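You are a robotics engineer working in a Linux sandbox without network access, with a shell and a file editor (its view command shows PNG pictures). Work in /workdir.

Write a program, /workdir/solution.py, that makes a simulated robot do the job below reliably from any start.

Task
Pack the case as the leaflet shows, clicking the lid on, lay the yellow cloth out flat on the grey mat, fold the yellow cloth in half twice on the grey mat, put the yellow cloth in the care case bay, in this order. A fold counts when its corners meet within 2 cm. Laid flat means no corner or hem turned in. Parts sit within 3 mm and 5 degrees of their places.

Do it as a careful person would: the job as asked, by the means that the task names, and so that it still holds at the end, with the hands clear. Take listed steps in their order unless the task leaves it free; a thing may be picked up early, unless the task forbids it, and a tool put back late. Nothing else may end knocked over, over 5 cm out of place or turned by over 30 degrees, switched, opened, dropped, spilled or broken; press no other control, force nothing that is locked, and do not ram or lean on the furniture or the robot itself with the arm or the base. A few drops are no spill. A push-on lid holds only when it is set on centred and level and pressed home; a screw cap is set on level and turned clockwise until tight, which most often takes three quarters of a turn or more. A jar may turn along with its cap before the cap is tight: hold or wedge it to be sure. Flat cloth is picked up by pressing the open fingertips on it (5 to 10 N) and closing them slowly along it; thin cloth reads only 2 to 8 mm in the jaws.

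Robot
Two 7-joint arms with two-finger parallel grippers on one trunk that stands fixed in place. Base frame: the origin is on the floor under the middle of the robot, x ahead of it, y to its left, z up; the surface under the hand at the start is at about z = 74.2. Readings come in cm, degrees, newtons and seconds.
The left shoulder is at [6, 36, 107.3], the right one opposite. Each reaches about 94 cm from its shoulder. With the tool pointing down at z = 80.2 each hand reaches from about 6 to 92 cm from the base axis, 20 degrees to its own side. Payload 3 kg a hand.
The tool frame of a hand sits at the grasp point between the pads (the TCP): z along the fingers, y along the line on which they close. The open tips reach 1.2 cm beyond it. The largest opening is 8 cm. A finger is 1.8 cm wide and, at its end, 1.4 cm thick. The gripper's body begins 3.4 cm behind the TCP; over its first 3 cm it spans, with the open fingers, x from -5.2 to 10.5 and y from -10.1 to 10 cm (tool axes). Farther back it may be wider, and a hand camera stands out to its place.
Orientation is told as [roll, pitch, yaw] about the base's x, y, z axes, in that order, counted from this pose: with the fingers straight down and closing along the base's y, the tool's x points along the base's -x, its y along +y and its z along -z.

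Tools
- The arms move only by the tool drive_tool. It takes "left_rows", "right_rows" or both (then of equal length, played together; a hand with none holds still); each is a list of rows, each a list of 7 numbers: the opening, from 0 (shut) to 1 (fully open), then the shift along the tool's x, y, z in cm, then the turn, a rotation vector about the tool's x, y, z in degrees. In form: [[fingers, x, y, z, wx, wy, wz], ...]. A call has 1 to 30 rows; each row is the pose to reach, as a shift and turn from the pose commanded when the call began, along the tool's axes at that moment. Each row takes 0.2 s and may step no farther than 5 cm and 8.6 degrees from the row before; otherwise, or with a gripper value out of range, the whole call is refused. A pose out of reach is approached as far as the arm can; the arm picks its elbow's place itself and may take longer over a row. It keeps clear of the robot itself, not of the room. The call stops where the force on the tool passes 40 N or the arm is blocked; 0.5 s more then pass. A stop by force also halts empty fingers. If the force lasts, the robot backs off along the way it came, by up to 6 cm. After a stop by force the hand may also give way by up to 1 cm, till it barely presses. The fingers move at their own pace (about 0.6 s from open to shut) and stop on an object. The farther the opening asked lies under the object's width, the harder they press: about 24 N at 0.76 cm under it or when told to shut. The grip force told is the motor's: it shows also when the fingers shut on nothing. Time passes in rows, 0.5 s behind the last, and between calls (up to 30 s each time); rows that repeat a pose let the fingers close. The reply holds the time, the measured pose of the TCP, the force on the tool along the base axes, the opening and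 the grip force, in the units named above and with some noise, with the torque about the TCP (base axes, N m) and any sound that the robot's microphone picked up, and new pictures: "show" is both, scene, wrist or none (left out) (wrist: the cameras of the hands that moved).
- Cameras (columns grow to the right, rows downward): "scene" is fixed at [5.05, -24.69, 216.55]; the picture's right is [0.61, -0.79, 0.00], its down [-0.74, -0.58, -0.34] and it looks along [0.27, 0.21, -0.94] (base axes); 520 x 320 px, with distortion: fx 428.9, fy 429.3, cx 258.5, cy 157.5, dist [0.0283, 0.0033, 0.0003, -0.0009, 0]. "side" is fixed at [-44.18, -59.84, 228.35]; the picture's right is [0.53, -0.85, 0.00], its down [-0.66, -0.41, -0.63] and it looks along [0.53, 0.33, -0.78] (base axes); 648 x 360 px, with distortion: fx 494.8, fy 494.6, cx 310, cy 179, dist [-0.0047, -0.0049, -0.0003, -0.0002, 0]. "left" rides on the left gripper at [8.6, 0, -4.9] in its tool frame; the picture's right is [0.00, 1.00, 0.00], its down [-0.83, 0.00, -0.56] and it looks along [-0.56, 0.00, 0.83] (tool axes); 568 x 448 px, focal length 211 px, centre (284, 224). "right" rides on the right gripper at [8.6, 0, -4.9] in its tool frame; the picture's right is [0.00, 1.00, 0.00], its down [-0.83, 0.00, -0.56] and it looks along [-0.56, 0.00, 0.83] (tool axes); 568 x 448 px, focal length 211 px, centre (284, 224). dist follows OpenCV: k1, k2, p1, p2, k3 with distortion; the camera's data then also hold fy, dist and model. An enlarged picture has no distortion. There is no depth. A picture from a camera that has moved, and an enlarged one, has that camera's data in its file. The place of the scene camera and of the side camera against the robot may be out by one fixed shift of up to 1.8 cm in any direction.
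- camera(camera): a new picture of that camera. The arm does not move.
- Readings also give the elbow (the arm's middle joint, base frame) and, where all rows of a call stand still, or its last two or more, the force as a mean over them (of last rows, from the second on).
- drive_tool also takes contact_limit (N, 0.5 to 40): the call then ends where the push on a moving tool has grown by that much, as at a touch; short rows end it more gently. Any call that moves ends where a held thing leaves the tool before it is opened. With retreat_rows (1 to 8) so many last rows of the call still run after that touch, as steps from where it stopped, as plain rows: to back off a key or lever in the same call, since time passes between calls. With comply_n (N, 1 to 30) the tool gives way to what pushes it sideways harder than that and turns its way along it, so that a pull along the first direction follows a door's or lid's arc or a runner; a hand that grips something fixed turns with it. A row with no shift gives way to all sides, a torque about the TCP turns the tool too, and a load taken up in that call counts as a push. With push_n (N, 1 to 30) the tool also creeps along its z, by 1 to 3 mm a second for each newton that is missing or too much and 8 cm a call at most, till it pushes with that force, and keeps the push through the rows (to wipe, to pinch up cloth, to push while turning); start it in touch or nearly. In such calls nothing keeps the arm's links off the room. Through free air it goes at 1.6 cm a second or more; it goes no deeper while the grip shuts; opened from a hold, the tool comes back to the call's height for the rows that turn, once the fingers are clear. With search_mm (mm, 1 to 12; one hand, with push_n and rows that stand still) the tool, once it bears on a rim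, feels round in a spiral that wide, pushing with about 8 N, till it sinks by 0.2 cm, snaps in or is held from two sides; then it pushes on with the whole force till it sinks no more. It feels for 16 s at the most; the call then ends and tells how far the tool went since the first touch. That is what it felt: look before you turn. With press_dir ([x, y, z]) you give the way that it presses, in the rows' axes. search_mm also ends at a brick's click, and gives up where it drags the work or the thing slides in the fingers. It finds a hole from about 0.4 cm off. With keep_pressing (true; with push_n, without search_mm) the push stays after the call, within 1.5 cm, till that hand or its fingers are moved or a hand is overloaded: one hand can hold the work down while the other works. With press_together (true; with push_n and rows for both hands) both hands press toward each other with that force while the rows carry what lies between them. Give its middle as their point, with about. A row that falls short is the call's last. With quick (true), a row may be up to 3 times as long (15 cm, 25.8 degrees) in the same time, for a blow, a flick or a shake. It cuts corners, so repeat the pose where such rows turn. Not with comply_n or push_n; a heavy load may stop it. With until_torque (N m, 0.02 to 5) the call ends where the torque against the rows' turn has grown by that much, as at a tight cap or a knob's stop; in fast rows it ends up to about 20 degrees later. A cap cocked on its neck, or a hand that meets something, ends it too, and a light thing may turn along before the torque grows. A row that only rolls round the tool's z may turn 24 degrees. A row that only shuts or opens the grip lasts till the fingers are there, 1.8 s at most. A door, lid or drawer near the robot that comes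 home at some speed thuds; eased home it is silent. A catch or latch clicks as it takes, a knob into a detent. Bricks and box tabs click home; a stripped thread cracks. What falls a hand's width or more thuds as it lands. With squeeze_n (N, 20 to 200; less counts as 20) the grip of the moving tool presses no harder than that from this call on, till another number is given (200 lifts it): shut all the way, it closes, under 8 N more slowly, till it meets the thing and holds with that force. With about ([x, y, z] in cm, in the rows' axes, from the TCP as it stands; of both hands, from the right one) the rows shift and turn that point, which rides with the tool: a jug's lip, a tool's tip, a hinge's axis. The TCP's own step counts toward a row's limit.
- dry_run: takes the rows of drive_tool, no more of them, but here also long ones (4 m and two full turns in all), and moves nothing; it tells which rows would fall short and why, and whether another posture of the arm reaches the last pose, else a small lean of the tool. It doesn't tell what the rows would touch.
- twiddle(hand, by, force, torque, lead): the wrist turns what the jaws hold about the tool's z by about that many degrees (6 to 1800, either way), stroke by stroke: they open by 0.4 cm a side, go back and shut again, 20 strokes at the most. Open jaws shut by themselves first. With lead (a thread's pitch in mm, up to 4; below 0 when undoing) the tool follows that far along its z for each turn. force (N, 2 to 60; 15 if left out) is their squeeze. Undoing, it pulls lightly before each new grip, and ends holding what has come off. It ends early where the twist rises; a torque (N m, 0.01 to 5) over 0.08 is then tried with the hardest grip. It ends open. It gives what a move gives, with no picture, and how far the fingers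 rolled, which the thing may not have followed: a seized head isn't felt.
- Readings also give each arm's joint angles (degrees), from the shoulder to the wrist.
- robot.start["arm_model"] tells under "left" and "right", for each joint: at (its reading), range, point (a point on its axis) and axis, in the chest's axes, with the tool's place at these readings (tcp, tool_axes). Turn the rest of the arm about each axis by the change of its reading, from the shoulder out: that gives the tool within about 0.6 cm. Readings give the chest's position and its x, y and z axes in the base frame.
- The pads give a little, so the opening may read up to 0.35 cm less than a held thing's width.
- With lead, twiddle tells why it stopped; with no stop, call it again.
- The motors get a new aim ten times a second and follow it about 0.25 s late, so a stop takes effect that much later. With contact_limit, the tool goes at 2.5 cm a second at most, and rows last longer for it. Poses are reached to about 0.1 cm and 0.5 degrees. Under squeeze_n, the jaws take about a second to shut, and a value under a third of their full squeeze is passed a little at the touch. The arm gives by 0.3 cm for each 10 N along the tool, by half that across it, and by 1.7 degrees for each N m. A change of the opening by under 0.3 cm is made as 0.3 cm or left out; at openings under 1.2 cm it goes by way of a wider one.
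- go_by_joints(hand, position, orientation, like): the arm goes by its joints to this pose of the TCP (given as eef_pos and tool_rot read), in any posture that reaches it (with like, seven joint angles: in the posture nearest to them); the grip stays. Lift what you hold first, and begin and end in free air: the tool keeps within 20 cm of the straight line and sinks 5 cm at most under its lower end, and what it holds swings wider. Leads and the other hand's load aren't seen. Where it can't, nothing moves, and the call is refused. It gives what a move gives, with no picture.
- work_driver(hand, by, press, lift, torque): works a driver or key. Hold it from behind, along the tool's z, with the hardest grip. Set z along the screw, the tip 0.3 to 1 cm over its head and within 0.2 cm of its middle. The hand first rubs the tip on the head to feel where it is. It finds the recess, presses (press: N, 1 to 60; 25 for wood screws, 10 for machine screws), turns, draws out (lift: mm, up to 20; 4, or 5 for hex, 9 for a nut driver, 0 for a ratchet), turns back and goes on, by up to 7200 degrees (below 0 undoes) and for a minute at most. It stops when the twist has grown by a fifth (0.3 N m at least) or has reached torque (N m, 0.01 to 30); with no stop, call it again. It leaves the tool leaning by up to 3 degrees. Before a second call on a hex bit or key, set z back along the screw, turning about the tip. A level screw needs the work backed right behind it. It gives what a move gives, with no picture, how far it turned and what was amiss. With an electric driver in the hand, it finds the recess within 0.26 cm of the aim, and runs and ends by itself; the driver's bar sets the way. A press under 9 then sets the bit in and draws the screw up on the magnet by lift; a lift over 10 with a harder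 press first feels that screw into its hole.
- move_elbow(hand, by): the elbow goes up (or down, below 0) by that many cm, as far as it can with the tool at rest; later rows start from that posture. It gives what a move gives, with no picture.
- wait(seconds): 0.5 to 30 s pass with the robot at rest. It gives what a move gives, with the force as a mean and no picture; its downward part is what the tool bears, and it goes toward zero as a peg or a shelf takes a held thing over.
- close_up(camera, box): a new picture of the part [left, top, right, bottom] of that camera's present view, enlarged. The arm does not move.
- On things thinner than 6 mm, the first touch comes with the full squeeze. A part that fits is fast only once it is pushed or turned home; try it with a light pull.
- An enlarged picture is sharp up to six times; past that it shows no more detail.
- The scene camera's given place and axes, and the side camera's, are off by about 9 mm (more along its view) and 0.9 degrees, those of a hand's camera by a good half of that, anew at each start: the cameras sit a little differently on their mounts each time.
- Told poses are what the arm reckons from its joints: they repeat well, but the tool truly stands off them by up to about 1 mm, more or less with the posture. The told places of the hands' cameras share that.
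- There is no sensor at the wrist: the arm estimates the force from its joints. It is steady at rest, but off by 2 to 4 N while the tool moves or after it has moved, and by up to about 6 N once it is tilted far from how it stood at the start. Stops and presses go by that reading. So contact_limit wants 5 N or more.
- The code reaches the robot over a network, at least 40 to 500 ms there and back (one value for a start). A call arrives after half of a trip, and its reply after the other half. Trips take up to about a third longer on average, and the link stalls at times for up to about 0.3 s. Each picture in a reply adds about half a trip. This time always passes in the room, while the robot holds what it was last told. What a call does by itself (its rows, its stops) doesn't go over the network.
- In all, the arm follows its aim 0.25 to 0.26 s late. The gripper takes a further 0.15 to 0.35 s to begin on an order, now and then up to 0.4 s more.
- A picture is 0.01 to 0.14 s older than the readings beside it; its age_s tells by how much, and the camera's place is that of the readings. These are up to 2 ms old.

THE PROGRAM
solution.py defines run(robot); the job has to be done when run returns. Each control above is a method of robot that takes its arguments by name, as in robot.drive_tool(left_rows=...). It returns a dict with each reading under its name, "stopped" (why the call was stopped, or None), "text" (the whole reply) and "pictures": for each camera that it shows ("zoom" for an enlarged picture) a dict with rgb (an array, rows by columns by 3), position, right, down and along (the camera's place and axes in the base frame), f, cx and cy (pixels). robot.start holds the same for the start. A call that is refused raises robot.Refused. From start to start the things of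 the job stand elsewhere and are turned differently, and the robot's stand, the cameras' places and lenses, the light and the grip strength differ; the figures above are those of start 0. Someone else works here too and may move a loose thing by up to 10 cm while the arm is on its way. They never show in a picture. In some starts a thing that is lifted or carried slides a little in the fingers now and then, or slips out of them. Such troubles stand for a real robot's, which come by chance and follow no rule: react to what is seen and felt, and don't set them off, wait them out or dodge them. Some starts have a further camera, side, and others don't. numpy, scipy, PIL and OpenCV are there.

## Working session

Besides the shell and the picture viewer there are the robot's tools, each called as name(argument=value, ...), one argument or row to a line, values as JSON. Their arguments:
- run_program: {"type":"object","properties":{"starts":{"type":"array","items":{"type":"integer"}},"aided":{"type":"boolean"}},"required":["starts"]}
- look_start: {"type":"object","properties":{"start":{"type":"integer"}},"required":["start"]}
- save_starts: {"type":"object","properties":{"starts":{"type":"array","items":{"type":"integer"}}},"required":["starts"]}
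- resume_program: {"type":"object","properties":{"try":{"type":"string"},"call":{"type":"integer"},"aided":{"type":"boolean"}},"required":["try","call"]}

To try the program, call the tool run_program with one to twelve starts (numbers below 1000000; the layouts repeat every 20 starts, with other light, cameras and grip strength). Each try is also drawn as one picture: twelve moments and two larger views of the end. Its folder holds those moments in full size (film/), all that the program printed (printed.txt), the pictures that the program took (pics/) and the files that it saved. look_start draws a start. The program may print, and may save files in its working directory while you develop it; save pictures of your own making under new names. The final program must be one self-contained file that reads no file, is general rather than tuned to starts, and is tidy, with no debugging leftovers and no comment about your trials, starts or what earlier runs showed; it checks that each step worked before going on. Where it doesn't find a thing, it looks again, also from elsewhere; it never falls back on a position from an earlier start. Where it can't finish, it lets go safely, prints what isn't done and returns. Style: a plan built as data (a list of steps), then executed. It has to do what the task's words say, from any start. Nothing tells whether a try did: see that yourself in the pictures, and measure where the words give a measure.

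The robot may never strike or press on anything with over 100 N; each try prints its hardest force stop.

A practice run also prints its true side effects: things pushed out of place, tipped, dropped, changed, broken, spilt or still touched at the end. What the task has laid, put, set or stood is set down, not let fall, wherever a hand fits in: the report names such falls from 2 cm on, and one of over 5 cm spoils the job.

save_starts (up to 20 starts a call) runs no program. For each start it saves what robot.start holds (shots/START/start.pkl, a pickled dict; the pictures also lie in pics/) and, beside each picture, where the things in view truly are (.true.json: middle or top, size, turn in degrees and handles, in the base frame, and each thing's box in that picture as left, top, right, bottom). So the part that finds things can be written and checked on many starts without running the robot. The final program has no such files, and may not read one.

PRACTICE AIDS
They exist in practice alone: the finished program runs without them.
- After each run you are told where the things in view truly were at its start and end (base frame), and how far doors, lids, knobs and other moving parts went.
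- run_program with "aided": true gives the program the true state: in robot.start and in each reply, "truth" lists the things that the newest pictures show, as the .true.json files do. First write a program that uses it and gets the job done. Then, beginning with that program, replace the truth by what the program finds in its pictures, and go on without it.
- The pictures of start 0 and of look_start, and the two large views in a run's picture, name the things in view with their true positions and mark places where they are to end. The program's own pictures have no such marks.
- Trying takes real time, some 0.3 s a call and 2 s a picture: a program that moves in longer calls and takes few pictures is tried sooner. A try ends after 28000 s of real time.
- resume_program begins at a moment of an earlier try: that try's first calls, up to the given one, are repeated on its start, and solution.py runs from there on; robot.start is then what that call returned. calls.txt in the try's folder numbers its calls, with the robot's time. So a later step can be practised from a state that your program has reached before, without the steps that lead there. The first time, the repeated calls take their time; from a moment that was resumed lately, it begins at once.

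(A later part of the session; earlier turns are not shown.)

```bash
cd /workdir && cat src/s00_head.py src/s30_cloth.py src/s40_rig.py
```

```text
"""Pack a care case, then lay out, fold and stow its cloth, with two arms.

All lengths are in cm and all angles in degrees, in the robot's base frame.
The hand cameras are calibrated on the mat first; everything else is found in their pictures.
"""
from dataclasses import dataclass
from functools import partial
from typing import Callable

import cv2
import numpy as np
from scipy import ndimage, optimize
from scipy.spatial.transform import Rotation

HANDS = ("left", "right")
UP = np.array([0.0, 0.0, 1.0])


class Trouble(Exception):
    """A step cannot be completed."""


# ---------------------------------------------------------------- the cloth as pictures show it

def yellowness(tones):
    """From 0 to 1: how far a colour lies from the table's, the mat's and the case's toward the cloth's."""
    return np.clip((-tones[..., 2] - 0.30) / 0.3, 0, 1) * (tones[..., 1] > 0.05) * (tones[..., 1] < 0.36)


def cloth_places(pictures, centre, z):
    """Places at height z, half a cm apart, of the largest patch that is yellow in all these pictures."""
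    grid = Grid(centre, 50, 2)
    votes = np.array([grid.view(p, z, yellowness(p.tones()).astype(np.float32)) for p in pictures])
    yellow = (np.nan_to_num(votes, nan=1).min(0) > 0.5) & np.isfinite(votes).any(0)
    labels, count = ndimage.label(ndimage.binary_opening(yellow))
    if not count:
        return np.zeros((0, 2))
    return grid.places()[labels == 1 + np.argmax(np.bincount(labels.ravel())[1:])]


@dataclass
class Tip:
    """A point of the cloth's outline: the way into the cloth, the angle there, and how crooked its two sides are."""
    xy: np.ndarray
    inward: np.ndarray
    angle: float
    crooked: float

    @property
    def flaw(self):
        """Under 1 for what looks like a corner of the cloth lying open."""
        return max(abs(self.angle - 89) / 13, self.crooked / 0.3)


class Outline:
    """The cloth's outline at height z, as places 0.2 cm apart, counterclockwise."""
    STEP = 0.2

    def __init__(self, picture, centre, z, half=30.0):
        self.grid = Grid(centre, half, 10)
        yellow = self.grid.view(picture, z, yellowness(picture.tones()).astype(np.float32))
        labels, count = ndimage.label(ndimage.binary_opening(np.nan_to_num(yellow) > 0.5, iterations=2))
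        if (labels > 0).sum() < 30 * self.grid.density ** 2:
            raise Trouble("the cloth is not in the picture")
        self.mask = ndimage.binary_fill_holes(labels == 1 + np.argmax(np.bincount(labels.ravel())[1:]))
        self.area = self.mask.sum() / self.grid.density ** 2
        self.centre = self.grid.places(ndimage.center_of_mass(self.mask))
        unseen = np.isnan(yellow)
        unseen[[0, -1]] = unseen[:, [0, -1]] = True
        self.whole = not (ndimage.binary_dilation(self.mask, iterations=4) & unseen).any()
        contour = max(cv2.findContours(self.mask.astype(np.uint8), cv2.RETR_EXTERNAL, cv2.CHAIN_APPROX_NONE)[0], key=len)
        points = ndimage.gaussian_filter1d(self.grid.places(contour[:, 0, ::-1]), 1.5, axis=0, mode="wrap")
        if np.sum(points[:, 0] * np.roll(points[:, 1], -1) - points[:, 1] * np.roll(points[:, 0], -1)) < 0:
            points = points[::-1]
        run = np.r_[0, np.cumsum(np.linalg.norm(points - np.roll(points, -1, 0), axis=1))]
        marks = np.arange(0, run[-1], self.STEP)
        self.points = np.stack([np.interp(marks, run[:-1], column, period=run[-1]) for column in points.T], 1)

    def stretch(self, index, start, end):
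        """The outline from `start` to `end` cm beyond this point."""
        return self.points[(index + np.arange(round(start / self.STEP), round(end / self.STEP) + 1)) % len(self.points)]

    def nearest(self, xy):
        return int(np.argmin(np.linalg.norm(self.points - xy, axis=1)))

    def tip(self, index, side=4.0):
        sides = [self.stretch(index, -side, -0.8)[::-1], self.stretch(index, 0.8, side)]
        ways = [unit(np.polyfit(np.arange(len(points)), points, 1)[0]) for points in sides]
        crooked = max(np.ptp(points @ left_of(way)) for points, way in zip(sides, ways))
        angle = (bearing(ways[0]) - bearing(ways[1])) % 360
        return Tip(self.points[index], heading(bearing(ways[1]) + angle / 2), angle, crooked)

    def edge(self, xy, half=3.5):
        """The point of the outline's straightened course next to xy, and the way into the cloth there."""
        points = self.stretch(self.nearest(xy), -half, half)
        way, middle = unit(np.polyfit(np.arange(len(points)), points, 1)[0]), points.mean(0)
        return middle + way * ((xy - middle) @ way), left_of(way)

    def box(self):
        """The middle and the direction of the smallest rectangle around the outline."""
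        middle, _, yaw = cv2.minAreaRect(self.points.astype(np.float32))
        return Frame(np.array(middle), wrap(yaw, 90.0))

    def size(self):
        """The sides of that rectangle, along x and along y."""
        return np.ptp(self.box().local(self.points), axis=0)

    def apex(self, guess, signs):
        """Where two hems would meet, and by how much the outline falls short of that.

        They run along the axes of the frame `guess` and end near its origin; `signs` gives the quadrant in which they point.
        """
        local = guess.local(self.points) * signs
        hems = [local[(np.abs(local[:, 1 - axis] + 6) < 2.5) & (local[:, axis] > -3.5), axis] for axis in (0, 1)]
        offsets = np.array([np.median(hem) if len(hem) else 3.0 for hem in hems])
        return guess.world(*offsets * signs), (offsets.sum() - local.sum(1).max()) / np.sqrt(2)

    def corners(self):
        """The outermost points toward near right, far right, far left and near left, taking the outline as a box."""
        yaw = self.box().yaw
        return [self.tip(int(np.argmax(self.points @ heading(yaw + slant)))) for slant in (-135, -45, 45, 135)]

    def bend(self, first, second):
        """How far the outline strays from the straight line on its way from one tip to the next."""
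        start = self.nearest(first.xy)
        points = self.stretch(start, 0, (self.nearest(second.xy) - start) % len(self.points) * self.STEP)
        return float(np.abs((points - first.xy) @ left_of(unit(second.xy - first.xy))).max())

    def tips(self):
        """The points where the outline turns sharply."""
        reach = round(2.0 / self.STEP)
        before, after = self.points - np.roll(self.points, reach, 0), np.roll(self.points, -reach, 0) - self.points
        turning = np.degrees(np.arctan2(before[:, 0] * after[:, 1] - before[:, 1] * after[:, 0], (before * after).sum(1)))
        sharp = (turning > 35) & (turning == ndimage.maximum_filter1d(turning, 2 * reach + 1, mode="wrap"))
        return [self.tip(index) for index in np.flatnonzero(sharp)]


def bared_width(picture, hem, inward, z):
    """How much of the lower layer shows beside the upper one's hem, a faint line; None if there is no such line."""
    step = 0.025
    along, into = np.arange(-4.0, 4.0, step), np.arange(-0.6, 2.6, step)
    points = at(hem + along[:, None, None] * left_of(inward) + into[:, None] * inward, z)
    yellow = np.nan_to_num(picture.colours(points, yellowness(picture.tones()).astype(np.float32)))
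    depth = into - into[0] - ndimage.gaussian_filter1d((1 - yellow).sum(1) * step, 4)[:, None]
    bright = np.log(np.nan_to_num(picture.colours(points)[..., :2].sum(-1), nan=200) + 1)
    sharp, soft = (ndimage.gaussian_filter(bright, (5, width), order=(0, 1)) for width in (0.9, 2.5))
    line = np.clip((sharp - soft) / (np.median(np.abs(sharp - soft)) + 1e-6), -3, 8) * (depth > 0.2)
    score, total = np.zeros(len(into)), np.zeros(len(into))
    for row, depths in zip(line[::8], depth[::8]):
        options = np.stack([np.roll(score, shift) - abs(shift) for shift in (-1, 0, 1)])
        score, total = options.max(0) + row, total[(np.arange(len(into)) + 1 - options.argmax(0)) % len(into)] + depths
    rows = len(line[::8])
    note("      line", score.max() / rows, total[np.argmax(score)] / rows)
    return total[np.argmax(score)] / rows if score.max() > 2.8 * rows else None

# ---------------------------------------------------------------- the arms

TIP = 1.2                                       # the fingertips reach this far beyond the TCP
CAMERA_PLACE = np.array([8.6, 0.0, -4.9])       # in tool axes
CAMERA_AXES = np.array([[0.0, -0.83, -0.56], [1.0, 0.0, 0.0], [0.0, -0.56, 0.83]])
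PICTURE_SIZE = np.array([568, 448])
FOCAL_LENGTH = 211.0
NEAREST, REACH = 31.5, 76.0                     # from the shoulder, on the level, with the fingers down
WRIST = 20.7                                    # from the TCP back to the wrist
SIDE = {"left": 1, "right": -1}
OTHER = {"left": "right", "right": "left"}


def pose(xy, z, yaw=0.0, pitch=0.0, roll=0.0):
    return np.array([xy[0], xy[1], z, yaw, pitch, roll], float)


def raised(place, z):
    return np.r_[place[:2], z, place[3:]]


class Rig:
    """Both arms and their cameras. A pose is [x, y, z, yaw, pitch, roll] of the TCP."""

    def __init__(self, robot):
        self.robot = robot
        self.state = robot.start
        chest = np.array(self.state["chest position"])
        self.shoulder = {h: (chest + self.state["arm_model"][h]["point"][1])[:2] for h in HANDS}
        self.shoulder_height = chest[2]
        self.opening = {h: 8.0 for h in HANDS}
        self.mount = {h: np.zeros(6) for h in HANDS}
        self.grey = {h: np.full(3, 120.0) for h in HANDS}
        self.heard = []

    # readings

    def pose(self, hand):
        roll, pitch, yaw = self.state[hand + "_tool_rot"]
        position = self.state[hand + "_eef_pos"]
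        return pose(position, position[2], self.wrist_yaw(hand, position, yaw), pitch, roll)

    def width(self, hand):
        return self.state[hand + "_width"]

    def force(self, hand):
        return np.array(self.state[hand + "_contact_force"])

    def stretch(self, hand, xy):
        return np.linalg.norm(np.asarray(xy)[..., :2] - self.shoulder[hand], axis=-1)

    def easy_yaw(self, hand, xy):
        """The yaw in the middle of the wrist's range."""
        return bearing(np.asarray(xy[:2]) - self.shoulder[hand]) - 45 * SIDE[hand]

    def wrist_yaw(self, hand, xy, yaw, period=360.0):
        """Of the yaws that equal this one up to `period`, the one nearest the middle of the wrist's range."""
        middle = self.easy_yaw(hand, xy)
        return middle + wrap(yaw - middle, period)

    def lean(self, hand, xy, yaw):
        """The least pitch at which the hand reaches this place with this yaw; 90 if none does."""
        distance = self.stretch(hand, xy)
        shift = np.clip(distance, NEAREST, REACH) - distance
        outward = heading(yaw) @ unit(np.asarray(xy[:2]) - self.shoulder[hand])
        return float(np.degrees(np.arcsin(shift / WRIST / outward))) if abs(shift) < WRIST * abs(outward) else 90.0 * bool(shift)

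    # moves

    def play(self, tracks, **options):
        """Drives the hands through these poses, one per row. Returns why it stopped early, or None."""
        base = {hand: self.pose(hand) for hand in tracks}
        done, total, crowded = 0, len(next(iter(tracks.values()))), 0
        while done < total:
            count = min(30, total - done)
            for hand, track in tracks.items():
                turned = np.linalg.norm(np.array(track[done:done + count])[:, 3:] - base[hand][3:], axis=1)
                count = min(count, max(1, int(np.argmax(np.r_[turned, np.inf] > 120))))
            rows = {}
            for hand, track in tracks.items():
                axes = attitude(*base[hand][3:])
                rows[hand + "_rows"] = [
                    [self.opening[hand] / 8, *((p[:3] - base[hand][:3]) @ axes).tolist(),
                     *Rotation.from_matrix(axes.T @ attitude(*p[3:])).as_rotvec(degrees=True).tolist()]
                    for p in track[done:done + count]]
                base[hand] = track[done + count - 1]
            self.state = self.robot.drive_tool(**rows, **options)
            if self.state.get("heard"):
                self.heard.append(str(self.state["heard"]))
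            stopped = self.state["stopped"] or next((text for key, text in self.state.items() if "out of reach" in key), None)
            if not stopped:
                done += count
                continue
            if "other arm" not in stopped or crowded == 5:
                return stopped
            note("   crowded", stopped[:90], [self.state[h + "_elbow"] for h in HANDS])
            crowded += 1
            self.part_elbows()
            note("   elbows", [self.state[h + "_elbow"] for h in HANDS])
            base = {hand: self.pose(hand) for hand in tracks}
            gaps = np.max([np.linalg.norm((np.array(track[done:done + count]) - base[hand]) / [5, 5, 5, 8.6, 8.6, 8.6], axis=1)
                           for hand, track in tracks.items()], 0)
            if gaps.min() > 0.95:
                return stopped
            done += int(np.argmin(gaps))
        return None

    def part_elbows(self):
        """Swings an elbow that points toward the other arm up, and one that points away farther out."""
        for hand in HANDS:
            place = self.pose(hand)
            wrist = (place[:3] - WRIST * attitude(*place[3:])[:, 2])[:2]
            aside = (self.state[hand + "_elbow"][:2] - self.shoulder[hand]) @ left_of(unit(wrist - self.shoulder[hand]))
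            if self.state[hand + "_elbow"][2] > self.shoulder_height or aside * SIDE[hand] < 0:
                self.state = self.robot.move_elbow(hand=hand, by=25 if aside * SIDE[hand] < -2 else -4)

    def move(self, paths, step=4.0, rest=0, smooth=False, **options):
        """Moves the hands together through their waypoints, by at most `step` cm a row, and rests for some rows."""
        paths = {hand: np.vstack([self.pose(hand), path]) for hand, path in paths.items()}
        legs = np.max([np.maximum(np.linalg.norm(np.diff(path[:, :3], axis=0), axis=1) / step,
                                  np.linalg.norm(np.diff(path[:, 3:], axis=0), axis=1) / 7.0)
                       for path in paths.values()], 0)
        if smooth:
            marks = np.r_[0, np.cumsum(legs + 1e-6)]
            ramp = np.arange(1, np.ceil(marks[-1]) + 4)
            pace = np.minimum(1, np.minimum(ramp, ramp[::-1]) / 4)
            times = np.cumsum(pace) / pace.sum() * marks[-1]
        else:
            marks = np.r_[0, np.cumsum(np.maximum(1, np.ceil(legs - 0.02)))]
            times = np.arange(1, marks[-1] + 1)
        times = np.r_[times, [marks[-1]] * rest]
        return self.play({hand: np.stack([np.interp(times, marks, column) for column in path.T], 1)
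                          for hand, path in paths.items()}, **options)

    def go(self, hand, *path, **options):
        return self.move({hand: path}, **options)

    def unwind(self, hand, target):
        """Goes by the joints to a pose in free air, into the posture with the elbow up."""
        azimuth = bearing(target[:2] - self.shoulder[hand])
        like = [-SIDE[hand] * azimuth, 0, 0, 125, 0, 55, SIDE[hand] * (target[3] - azimuth)]
        try:
            self.state = self.robot.go_by_joints(hand=hand, position=target[:3].tolist(),
                                                 orientation=target[:2:-1].tolist(), like=like)
        except self.robot.Refused:
            pass

    def twisted(self, hand):
        return abs(self.state[hand + "_joint angles"][4]) > 60

    def settle(self, hand, target, tolerance=0.035):
        """Takes out what is left of the way to `target`."""
        for _ in range(3):
            gap = target - self.pose(hand)
            if np.linalg.norm(gap[:2]) < tolerance and abs(gap[2]) < 0.1 and np.abs(gap[4:]).max() < 0.35:
                break
            self.go(hand, target, rest=1)

    def set_opening(self, hands, opening, **options):
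        for hand in hands:
            self.opening[hand] = float(np.clip(opening, 0, 8))
        return self.play({hand: [self.pose(hand)] * 2 for hand in hands}, **options)

    def close_along(self, hands, openings, anchor=(0.0, 0.0), **options):
        """Takes the fingers through these openings, one per row. The finger toward `anchor` keeps its place."""
        for _ in range(3):
            rows = {}
            for hand in hands:
                self.opening[hand] = float(openings[-1])
                drift = at(anchor, 0.0) @ attitude(*self.pose(hand)[3:]) / 2
                rows[hand + "_rows"] = [[float(opening) / 8, *((openings[0] - opening) * drift).tolist(), 0.0, 0.0, 0.0]
                                        for opening in openings]
            self.state = self.robot.drive_tool(**rows, **options)
            width = max(self.width(hand) for hand in hands)
            if not self.state["stopped"] or width < openings[-1] + 0.7:
                break
            note("    close again", self.state["stopped"][:80], width)
            openings = [width] * 3 + [opening for opening in openings if opening < width]

    def lower(self, hand, z, step=0.25, limit=5.0):
        """Goes straight down to z, and tells whether something stopped it first."""
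        return self.go(hand, raised(self.pose(hand), z), step=step, contact_limit=limit) is not None

    # cameras

    @staticmethod
    def viewpoint(target, distance, yaw, pitch, straight_down=False):
        """The pose that has the camera this far from `target`: facing it, or right above it."""
        tool = attitude(yaw, pitch)
        position = np.asarray(target) - tool @ CAMERA_PLACE + distance * (UP if straight_down else -tool @ CAMERA_AXES[:, 2])
        return pose(position, position[2], yaw, pitch)

    def look(self, hand, target=None, radius=None):
        """A picture, enlarged around `target` if one is given, with the hand itself blanked."""
        place = self.pose(hand)
        tool = attitude(*place[3:])
        if target is None:
            data = self.robot.camera(camera=hand)["pictures"][hand]
        else:
            offset = ((np.asarray(target) - place[:3]) @ tool - CAMERA_PLACE) @ CAMERA_AXES
            depth = max(offset[2], 1.0)
            half = PICTURE_SIZE / PICTURE_SIZE[1] * np.clip(radius * FOCAL_LENGTH / depth, 38, PICTURE_SIZE[1] / 2)
            middle = np.clip(PICTURE_SIZE / 2 + FOCAL_LENGTH * offset[:2] / depth, half, PICTURE_SIZE - half)
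            box = np.clip(np.r_[middle - half, middle + half].round(), 0, np.tile(PICTURE_SIZE, 2))
            data = self.robot.close_up(camera=hand, box=box.astype(int).tolist())["pictures"]["zoom"]
        picture = Picture(data, self.mount[hand], self.grey[hand])
        gap = self.width(hand) / 2
        margin = 0.8 if self.mount[hand].any() else 5.0
        for side in (1, -1):
            finger = np.r_[box_corners((-0.95, 0.95), (side * gap, side * (gap + 1.45)), (TIP, -1.0)),
                           box_corners((-1.1, 1.1), (side * (gap + 0.3), side * (gap + 2.8)), (-3.2, -4.4))]
            picture.hide(finger @ tool.T + place[:3], margin)
        picture.hide(box_corners((-3.2, 3.2), (-10.1, 10.1), (-3.4, -5.0)) @ tool.T + place[:3], margin)
        return picture
```

```bash
cd /workdir && cat src/s45_bench.py; cat dev/devhead.py dev/chead.py; cat dev/sp.sh dev/fd.sh dev/lg2.sh dev/t_e.py
```

```text
# ---------------------------------------------------------------- the job: getting one's bearings

CRUISE = 14.0  # height of the TCP over the table at which an empty hand passes over everything loose


class Bench:
    """What is known about the table, and the moves that all steps share."""

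    def __init__(self, robot):
        self.rig = Rig(robot)
        self.table = None
        self.mat = None
        self.case = None
        self.feet = {}     # part -> where its foot stands
        self.lying = {}    # part -> bearing from its top to its foot; `feet` then holds its grasp point
        self.packed = []
        self.holding = set()  # the hands that hold the cloth
        self.heap = np.zeros((0, 2))  # places that the loose cloth covers

    @property
    def mat_top(self):
        return self.table + MAT_THICKNESS

    def floor_at(self, xy, radius=0.0):
        if self.case and (np.abs(self.case.local(xy)) < [CASE_LENGTH / 2, CASE_WIDTH / 2]).all():
            return self.table + (CASE_RACK if self.case.local(xy)[0] > RACK_EDGE else CASE_FLOOR)
        return self.mat_top if np.abs(self.mat.local(xy)).max() < MAT_SIDE / 2 + radius else self.table

    def case_walls(self):
        """Places, half a cm apart, along the walls of the case and of its bay."""
        along, across = np.arange(-CASE_LENGTH / 2, CASE_LENGTH / 2, 0.5), np.arange(-CASE_WIDTH / 2, CASE_WIDTH / 2, 0.5)
        return np.concatenate([self.case.world(along, side * CASE_WIDTH / 2) for side in (1, -1)]
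                              + [self.case.world(a, across) for a in (-CASE_LENGTH / 2, RACK_EDGE, CASE_LENGTH / 2)])

    def seat(self, part):
        """Where the part's foot belongs."""
        if part is LID:
            return self.seat(TIN) + UP * (TIN.height + 0.35 - LID.height)
        return at(self.case.world(HOLE_ROW, HOLES[part][0]), self.table + CASE_FLOOR)

    def hand_for(self, xy):
        return "right" if self.rig.stretch("right", xy) < REACH else "left"

    def rest_pose(self, hand):
        return pose((40, 56 * SIDE[hand]), self.table + 32)

    def fly(self, hand, target, **options):
        """Takes an empty hand to `target`, up and over whatever is on the table."""
        start = self.rig.pose(hand)
        path = [target]
        if np.linalg.norm(start[:2] - target[:2]) > 1.5 or np.abs(start[3:] - target[3:]).max() > 10:
            level = self.table + CRUISE
            path = [raised(p, level) for p in (start, target) if p[2] < level - 0.3] + path
        stopped = self.rig.go(hand, *path, **options)
        if stopped or self.rig.twisted(hand):
            note("untwist", stopped, self.rig.state[hand + "_joint angles"])
            outward = unit(target[:2] - self.rig.shoulder[hand])
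            if (self.rig.shoulder[hand][1] + 48 * outward[1] - self.rig.pose(OTHER[hand])[1]) * SIDE[hand] < 40:
                outward = heading(10 * SIDE[hand])
            neutral = pose(self.rig.shoulder[hand] + 48 * outward, self.table + 30, target[3])
            self.rig.go(hand, raised(self.rig.pose(hand), neutral[2]), neutral)
            self.rig.unwind(hand, neutral)
            stopped = self.rig.go(hand, raised(target, max(target[2], self.table + CRUISE)), target, **options)
        return not stopped

    def park(self, hand):
        rest = self.rest_pose(hand)
        for _ in range(3):
            start = self.rig.pose(hand)
            if np.linalg.norm(start[:3] - rest[:3]) > 2:
                self.rig.go(hand, raised(start, max(start[2], self.table + CRUISE)), rest)

    def give_room(self, hand, xy):
        """Parks the other hand if it is free and near the place that this one is going to."""
        other = OTHER[hand]
        if other not in self.holding and (self.rig.pose(other)[1] - xy[1]) * SIDE[other] < 55:
            self.park(other)

    def view(self, hand, target, distance, yaw, pitch, radius, straight_down=False):
        """A picture of `target` from the given distance and direction, or from as near to that as the hand reaches."""
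        place = self.rig.viewpoint(target, distance, yaw, pitch, straight_down)
        outward = place[:2] + WRIST * np.sin(np.radians(pitch)) * heading(yaw) - self.rig.shoulder[hand]
        length = np.linalg.norm(outward)
        place[:2] += unit(outward) * (np.clip(length, NEAREST + 1, REACH - 2) - length)
        self.give_room(hand, place)
        self.fly(hand, place, rest=1)
        return self.rig.look(hand, target, radius)

    def get_bearings(self, table_guess=74.0):
        """Finds the mat, feels its height, calibrates both hand cameras on it and finds the case."""
        rig = self.rig
        self.table = table_guess
        rig.move({"left": [self.rest_pose("left")], "right": [pose((55, -24), self.table + 34, 0, 25)]}, rest=1)
        for xy in ((55, -24), (50, -5), (62, -14), (45, -38)):
            rig.go("right", pose(xy, self.table + 34, 0, 25), rest=1)
            survey = rig.look("right")
            self.mat = find_mat(survey, self.mat_top)
            if self.mat:
                break
        else:
            raise Trouble("the grey mat was not found")
        self.feel_mat()
        for hand in reversed(HANDS):
            self.calibrate_camera(hand)
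        self.mat = find_mat(survey.remount(rig.mount["right"]), self.mat_top) or self.mat

    def feel_mat(self):
        rig = self.rig
        spot = self.mat.world(-6.0, -4.0)
        self.fly("right", pose(spot, self.mat_top + TIP + 3))
        for _ in range(4):
            rig.lower("right", self.mat_top + TIP - 3, step=0.2, limit=6.0)
            touch = rig.pose("right")
            rig.play({"right": [touch] * 4}, push_n=5)
            if rig.force("right")[2] > 2:
                break
        else:
            raise Trouble("the mat was not felt")
        self.table = rig.pose("right")[2] - TIP - MAT_THICKNESS

    def calibrate_camera(self, hand):
        rig = self.rig
        target = at(self.mat.world(-3.0, 4.0 * SIDE[hand]), self.mat_top)
        views = [(34, 0, 26), (25, 25, 8), (25, -100, 12), (32, -70, 20), (28, -35, 30), (22, -50, 0)]
        pictures = []
        for distance, yaw, pitch in views:
            pictures.append(self.view(hand, target, distance, yaw * SIDE[hand], pitch, 17))
            if len(pictures) >= 4:
                mount, error = calibrate(pictures, self.mat, self.mat_top)
                if error < 0.05 and np.abs(mount).max() < 3:
                    rig.mount[hand] = mount
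                    shown = Grid(target, 12, 1).view(pictures[0], self.mat_top)
                    rig.grey[hand] = np.nanmedian(shown.reshape(-1, 3), 0)
                    return
        raise Trouble(f"the {hand} camera could not be calibrated on the mat")

    def locate_case(self):
        for ahead, left, yaw in ((-3, -24, 0), (0, -34, 20), (-8, -14, -20)):
            target = at(self.mat.world(ahead, left), self.table)
            case = find_case(self.view("right", target, 44, yaw, 22, 40), self.table)
            if case is None:
                continue
            row = at(case.world(HOLE_ROW, 0.0), self.table + CASE_RACK)
            if self.refit_case(self.view("right", row, 26, case.yaw, 22, 12), case, 2.0):
                return
        raise Trouble("the case was not found")

    def refit_case(self, picture, case, shift, standing=(), focus=0.0):
        """Takes the exact place of the case from its empty holes, if it lies within `shift` of `case`."""
        empty = [part for part in HOLES if part not in self.packed]
        if shift:
            case, _ = find_holes(picture, case, self.table, empty, shift, 4.5 if len(empty) > 1 else 0)
        case = fit_case(picture, case, self.table, empty, standing, focus)
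        note("case", case, shift, "err", case and case.origin - where("pine care case")[:2])
        if case:
            self.case = case
            self.feet.update({part: self.seat(part) for part in self.packed})
        return bool(case)

    def follow_case(self):
        """Looks whether the packed case has been shifted, and takes its new place if so."""
        picture = self.view("right", at(self.case.origin, self.table), 43, 0, 18, 30, straight_down=True)
        case = find_case_rim(picture, self.case, self.table)
        note("follow case", case, self.case)
        if case and np.linalg.norm(case.origin - self.case.origin) > 0.7:
            self.case = case
            self.feet.update({part: self.seat(part) for part in self.packed})

    def let_go(self):
        """Sets down whatever the hands still hold, and takes them clear of everything."""
        rig = self.rig
        for hand in HANDS:
            if rig.opening[hand] < rig.width(hand) - 0.1:
                rig.lower(hand, self.floor_at(rig.pose(hand)[:2]) + TIP + 1.0, step=0.5)
                rig.set_opening([hand], rig.width(hand) + 2.0)
        self.holding.clear()
        for hand in HANDS:
            self.park(hand)

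import pickle, time
_T0=time.time(); _LOG=open('log.txt','w'); _RIG=[]
np.set_printoptions(precision=2,suppress=True,linewidth=200)
def note(*a):
    t=_RIG[0].state['clock'] if _RIG else 0
    print('%6.1f %4d'%(t,time.time()-_T0),*[round(float(x),2) if isinstance(x,(float,np.floating)) else (repr(x) if isinstance(x,str) and '\n' in x else x) for x in a],file=_LOG,flush=True)
_look=Rig.look; _N=[0]
def _keep(self,hand,*a,**k):
    p=_look(self,hand,*a,**k); _N[0]+=1
    q=Picture.__new__(Picture); q.__dict__.update(p.__dict__); d=dict(q.__dict__); d['rgb']=d['rgb'].astype(np.float16)
    d.update(hand=hand,pose=self.pose(hand),width=self.width(hand),clock=self.state['clock'],truth=self.state.get('truth'))
    pickle.dump(d,open('look%03d.pkl'%_N[0],'wb')); note('   look',_N[0],hand)
    return p
Rig.look=_keep
_init=Rig.__init__
def _i(self,robot):
    if 'arm_model' not in robot.start: robot.start['arm_model']={h:{'point':[0,np.array([6,36*SIDE[h],0])]} for h in HANDS}
    _init(self,robot); _RIG[:]=[self]
Rig.__init__=_i
def truth(name):
    for t in _RIG[0].state.get('truth') or []:
        if t['name']==name: return t
_SEEN={}
def where(name):
    t=truth(name) or _SEEN.get(name)
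    if not t: return np.full(3,np.nan)
    return np.array(t.get('centre') or t.get('top'),float)
def inhand(hand,part):
    r=_RIG[0]; p=r.pose(hand); tool=attitude(*p[3:]); t=truth(part.name)
    if not t: return None
    return 'true',(where(part.name)-p[:3])@tool-[0,0,part.grip-part.height/2],{k:v for k,v in t.items() if k in('tilt',)}
_play=Rig.play
def _p(self,tracks,**o):
    r=_play(self,tracks,**o)
    for t in self.state.get('truth') or []: _SEEN[t['name']]=t
    for l in self.state['text'].split('\n'):
        if l.startswith('heard'): note('   ',l,[k for k in self.state if 'hear' in k or 'sound' in k])
    if r and ('changed by as much' not in r or max(np.linalg.norm(self.force(h)) for h in HANDS)>30): note('    STOP',r[:110],self.state.get(r))
    return r
Rig.play=_p

_ca=Rig.close_along
def _c(self,*a,**k):
    _ca(self,*a,**k)
    if self.state['stopped']: note('    STOP close',self.state['stopped'][:110])
Rig.close_along=_c
import glob
def restore(robot):
    """dev: a Bench as it was after packing, for resumed runs"""
    bench=Bench(robot); rig=bench.rig
    t=robot.camera(camera='scene')['truth']; T={x['name']:x for x in t}
    key=np.array(T['yellow cloth']['centre'][:2]); m=np.array((T['grey mat'].get('top') or T['grey mat']['centre'])[:2])
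    best=None
    for f in glob.glob('/workdir/runs/[01]*/bench.pkl'):
        d=pickle.load(open(f,'rb')); run=f.split('/')[-2]
        if TRY and run!=TRY: continue
        e=np.linalg.norm(d['mat']['origin']-m)
        if best is None or e<best[0]: best=(e,d,run)
    d=best[1]; bench.table=d['table']; bench.mat=Frame(**d['mat']); bench.case=Frame(**d['case']); rig.mount=d['mount']; rig.grey=d['grey']
    bench.packed=list(PARTS); bench.feet={p:bench.seat(p) for p in PARTS}
    for h in HANDS: rig.opening[h]=0. if rig.state[h+'_grasp_force']>5 else rig.width(h)
    bench.holding={h for h in HANDS if rig.opening[h]==0 and rig.width(h)>.08}
    note('restored',best[2],bench.mat); return bench
def cloth_truth(tag=None):
    t=truth('yellow cloth') or _SEEN.get('yellow cloth')
    if not t: return np.full((4,3),np.nan)
    if tag: note(tag,np.array(t['own_corners']).tolist(),'open',t['lies_open'],'top',t['top_z'])
    return np.array(t['own_corners'])
_SHOTS=[]
def _flush():
    n=len(_SHOTS); cols=4; S=320; M=np.zeros((-(-n//cols)*S,cols*S,3),np.uint8)
    for k,(im,tag) in enumerate(_SHOTS):
        im=cv2.resize(im,(S,S),interpolation=cv2.INTER_AREA); cv2.putText(im,'%d %s'%(k,tag),(3,14),0,0.5,(0,255,255),1); M[k//cols*S:k//cols*S+S,k%cols*S:k%cols*S+S]=im
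    cv2.imwrite('shots.png',M[:,:,::-1])
def show_top(picture,centre,tag,half=21,z=74.3,marks=()):
    g=Grid(centre,half,320/2/half); im=np.ascontiguousarray(np.clip(np.nan_to_num(g.view(picture,z)),0,255).astype(np.uint8)[::-1,::-1])
    def px(xy): return tuple(int(round(v)) for v in (g.size-1-g.cells(xy))[::-1])
    for k,c in enumerate(cloth_truth()):
        if np.isfinite(c).all():
            u=px(picture.on_plane(picture.pixels(c),z)); cv2.circle(im,u,3,(255,0,0),1); cv2.putText(im,str(k),(u[0]+4,u[1]),0,0.4,(255,0,0),1)
    for m in marks: cv2.drawMarker(im,px(m),(0,0,255),cv2.MARKER_CROSS,8,1)
    _SHOTS.append((im,tag)); _flush()
def snap(tag,target=None,r=20,cam='scene'):
    """dev: enlarged view of a fixed camera"""
    rig=_RIG[0]; robot=rig.robot
    if cam not in _CAM: _CAM[cam]=robot.camera(camera=cam)['pictures'][cam]
    p=_CAM[cam]; target=np.array(target if target is not None else (truth('yellow cloth') or _SEEN['yellow cloth'])['centre'],float)
    d=target-np.array(p['position']); z=d@p['along']; u=np.array([p['cx']+p['f']*(d@p['right'])/z,p['cy']+p['f']*(d@p['down'])/z]); k=r*p['f']/z
    H,W=p['rgb'].shape[:2]; u=np.clip(u,k,np.array([W,H])-k)
    o=robot.close_up(camera=cam,box=[int(u[0]-k),int(u[1]-k),int(u[0]+k),int(u[1]+k)])
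    _SHOTS.append((np.ascontiguousarray(o['pictures']['zoom']['rgb']),tag)); _flush()
_CAM={}
def hand_snap(hand,tag,target=None,r=None):
    rig=_RIG[0]
    if target is None: im=rig.robot.camera(camera=hand)['pictures'][hand]['rgb']; im=im[:,60:-60]
    else:
        im=np.clip(np.nan_to_num(_look(rig,hand,target,r).rgb),0,255).astype(np.uint8); w=(im.shape[1]-im.shape[0])//2; im=im[:,w:im.shape[1]-w] if w>0 else im
    _SHOTS.append((np.ascontiguousarray(im),tag)); _flush()
TRY=None
Picture.hide_=Picture.hide
def raw_snap(hand,*a,**k):
    Picture.hide=lambda *a:None
    try: _hs(hand,*a,**k)
    finally: Picture.hide=Picture.hide_
_hs=hand_snap; hand_snap=raw_snap
def variant():
    import os
    f='/workdir/dev/variant'; k=int(open(f).read()) if os.path.exists(f) else 0
    open(f,'w').write(str(k+1)); return k
def lean_place(dr,h,xy,z,yaw,tilt=None):
    p=dr.place(h,xy,z,yaw)
    return p if tilt is None else tilted(pose(xy,z,yaw),np.array(tilt,float))
def touch2(dr,P,extra=0.):
    rig=dr.rig; T=dr.bench.mat_top; top=T+12
    lift={h:TIP*np.cos(np.radians(np.hypot(*P[h][4:])))+.9*abs(np.sin(np.radians(np.hypot(*P[h][4:]))))*.6 for h in P}
    r=through(rig,{h:raised(rig.pose(h),max(top,rig.pose(h)[2])) for h in P},{h:raised(P[h],top) for h in P},{h:raised(P[h],T+lift[h]+2) for h in P},{h:raised(P[h],T+lift[h]+.45+extra) for h in P},step=4,rest=1)
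    rig.play({h:[rig.pose(h)]*5 for h in P},push_n=4); return r,{h:(round(float(rig.pose(h)[2]-T-lift[h]),2),round(rig.force(h)[2])) for h in P}
def pinch2(dr,spots,opening=5.,push=8,rate=1.5,lift=1.0,tag='',shift=None):
    """spots: hand -> (xy, yaw[, tilt]); both at once"""
    bench,rig=dr.bench,dr.rig; T=bench.mat_top
    for h in spots: rig.opening[h]=opening
    P={h:lean_place(dr,h,m[0],T+TIP,*m[1:]) for h,m in spots.items()}
    r,z=touch2(dr,P)
    if tag:
        for h in P: hand_snap(h,h+' touch',rig.pose(h)[:3]-[0,0,1],4.5)
    O=[*np.linspace(opening,0,2+int(rate*opening)),0,0,0,0]
    for h in P: rig.opening[h]=0
    def row(h,o):
        s=np.zeros(3) if not shift else at(shift[h],0.)@attitude(*rig.pose(h)[3:])*(1-o/opening)
        return [float(o)/8,*s.tolist(),0.,0.,0.]
    rig.state=rig.robot.drive_tool(**{h+'_rows':[row(h,o) for o in O] for h in P},push_n=push); w=[rig.width(h) for h in P]; st=rig.state['stopped']
    rig.play({h:[rig.pose(h)]*2 for h in P})
    rig.move({h:[raised(rig.pose(h),rig.pose(h)[2]+lift)] for h in P},step=1,rest=2)
    note('pinch2',tag,r,z,st,w,'->',[rig.width(h) for h in P]); return all(rig.width(h)>.09 for h in P)
def shifted(dr,base,d,z,keep=False):
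    return {h:(np.r_[p[:2]+d,z,p[3:]] if keep else dr.place(h,p[:2]+d,z,p[3])) for h,p in base.items()}
def nudge(dr,h,xy,yaw,d,opening=5.,tilt=None,push=5,tag=''):
    rig=dr.rig; T=dr.bench.mat_top; rig.opening[h]=opening
    r,z=touch2(dr,{h:lean_place(dr,h,xy,T+TIP,yaw,tilt)})
    p=rig.pose(h); r=rig.go(h,np.r_[p[:2]+d,p[2:]],step=.5,rest=1,push_n=push)
    rig.go(h,raised(rig.pose(h),T+6),step=2.,rest=1); note('nudge',z,r); return gaps('nudged '+tag)
def cloth_note(tag):
    t=truth('yellow cloth') or _SEEN.get('yellow cloth')
    if not t: return
    C=np.array(t['own_corners']); g={'%d%d'%(j,i):round(float(np.linalg.norm(C[i]-C[j])),1) for i in range(4) for j in range(i) if np.linalg.norm(C[i]-C[j])<6}
    note(tag,str((C-[0,0,74.2]).round(1).tolist()).replace(' ',''),t['lies_open'],round(t['top_z']-74.2,1),str(g).replace(' ','').replace("'",''))
def true_corner(xy):
    C=cloth_truth(); d=np.linalg.norm(C[:,:2]-xy,axis=1); return 'true %d %.1f'%(np.argmin(d),d.min()) if np.isfinite(d).all() else ''
def shown(picture,outline):
    ext=np.abs(outline.points-outline.centre).max()
    show_top(picture,outline.centre,'%d'%_RIG[0].state['clock'],11 if ext<11.5 else 21 if ext<19 else 26,marks=[t.xy for t in outline.tips()])
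def dims(outline,tag):
    c=outline.corners(); P=list(zip(c,c[1:]+c[:1]))
    note(tag,'size',outline.size(),'area',outline.area,'sides',np.array([np.linalg.norm(a.xy-b.xy) for a,b in P]),'flaw',np.array([t.flaw for t in c]),'bend',np.array([outline.bend(a,b) for a,b in P]),np.array([t.xy for t in c]).round(1).tolist()); cloth_note(tag)

def dev_gathered(dr,touches,opening):
    if opening>6:
        for h in HANDS: hand_snap(h,h+' gathered',dr.rig.pose(h)[:3]-[0,0,.6],5)
def dev_packet(f):
    f.draper.step_aside(HANDS); o=f.draper.survey(13); c=o.corners()[3].xy+[2,-2]
    p=f.bench.view('left',at(c,f.bench.mat_top),13,-45,10,7,straight_down=True); note('OPEN CORNER'); show_top(p,c,'corner',6,74.5)
#!/bin/bash
# compact view of the cloth work
for d in /workdir/runs/$1_start${2:-*}; do echo "== $(basename $d)"; sed -n '/PACKED/,$p' $d/log.txt | grep -v 'time cap' | grep -E 'PACKED|length|apart|failed|   hem|pinch \[|STOP|take|LOST|curl \[|lay again|open up|DONE|TROUBLE|excess|not there' | sed -E "s/array//g; s/  */ /g; s/np.float64//g; s/[][(),'{}]//g; s/left/L/g; s/right/R/g; s/pinch [LR] /=/; s/take ([LR]) (-?[0-9]+)\.[0-9]+ true/\1\2 c/; s/CLOTH LOST ([LR]).* ([0-9]+)\.[0-9]*$/lost\2/; s/lost7[56]//; s/STOP.*(left the tool|L the tool).*/STOPheld/; s/STOP.*(other arm|40 N|blocked|body).*/STOP \1/; s/STOP.*out of reach.*/STOPreach/; s/length/len/; s/step failed/FAIL/; s/hem .* ([0-9.]+) ([0-9]) ([0-9])$/S\1/; s/curl .* ([0-9.]+) true.*/c\1/; s/lay again (-?[0-9]+)\.[0-9]+ (-?1) ([0-9.]+) (.).*/AGAIN \1 \2 \3\4/; s/open up/OPEN/; s/^ ?([0-9]+)\.[0-9] ([0-9]+) (DONE|TROUBLE|PACKED)/\1 \2 \3@\1/; s/(lay|fold|put) the cloth //; s/ the cloth//; s/out flat on the mat/FLAT/" | awk '{$1="";$2=""; printf "%s|",$0}' | sed 's/  */ /g; s/| |/|/g; s/| =/=/g; s/| /|/g; s/c /c/g'; echo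; done
#!/bin/bash
for d in /workdir/runs/$1_start*; do grep -q FLAT $d/log.txt || continue; echo "== $(basename $d)"; awk '/FLAT/{on=1} on{print} /TROUBLE/{on=0}' $d/log.txt | grep -E 'pinch \[|bared|laid|excess|measure \[|toppled|TROUBLE|towed' | sed -E 's/\[\[.*\]\] [0-9.]+//' | cut -c1-110 | tr -s ' ' | awk '{$1="";$2="";printf "%s|",$0}' | sed "s/  */ /g; s/[()']//g"; echo; done
#!/bin/bash
grep -v 'look [0-9]' /workdir/runs/$1_start*/log.txt | sed -E 's/array//g; s/np.float64//g; s/  +/ /g' | cut -c1-${2:-170}
import re,glob,ast,numpy as np
np.set_printoptions(precision=1,suppress=True)
for f in sorted(glob.glob('runs/0[6-9]*/log.txt')+glob.glob('runs/1*/log.txt')):
    L=open(f).read().split('\n'); C=None; pr=None; n=0
    for i,l in enumerate(L):
        m=re.search(r'(\[\[[-0-9.,\[\]]+\]\])',l)
        if 'press (' in l and "('l'" in l and "('r'" in l and '-28.' in l and C is not None:
            a=re.findall(r"\('([lr])', array\(\[([^\]]+)\]\), array\(\[([^\]]+)\]\), np.float64\(([^)]+)\)",l)
            P={h:np.array([float(x) for x in p.split(',')]) for h,p,d,fz in a}
            D={h:np.array([float(x) for x in d.split(',')]) for h,p,d,fz in a}
            pr=(P,D,C.copy())
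        if pr and 'pinch [' in l: w=re.findall(r"[0-9]\.[0-9]+",l.split('pinch')[1])
        if m and ' measure size' not in l:
            try: C=np.array(ast.literal_eval(m.group(1)))
            except Exception: continue
            if C.shape!=(4,3): C=None; continue
            if pr and 'pinched' in l:
                P,D,C0=pr; pr=None; n+=1
                near=C0[:,0]<C0[:,0].mean(); a,b=C0[near].mean(0)[:2],C0[~near].mean(0)[:2]; u=(b-a)/np.linalg.norm(b-a); mid=(a+b)/2
                e=[(P[h][:2]+D[h][:2]-mid)@u for h in 'lr']
                d=(C-C0)[:,:2]
                laid=next((x for x in L[i:i+8] if ' laid ' in x),'')
                g=''
                if laid:
                    E=np.array(ast.literal_eval(re.search(r'(\[\[.*\]\])',laid).group(1))); g='top-bot %s max %.1f'%(E[near].mean(0)[:2]-E[~near].mean(0)[:2],max(np.linalg.norm(p-q) for p in E for q in E))
                print(f[5:17].ljust(12),n,'len %.1f'%np.linalg.norm(b-a),'e %5.2f %5.2f'%tuple(e),'w',w,'dz %.2f %.2f'%(D['l'][2],D['r'][2]),'near',d[near].mean(0),'far',d[~near].mean(0),g)
```

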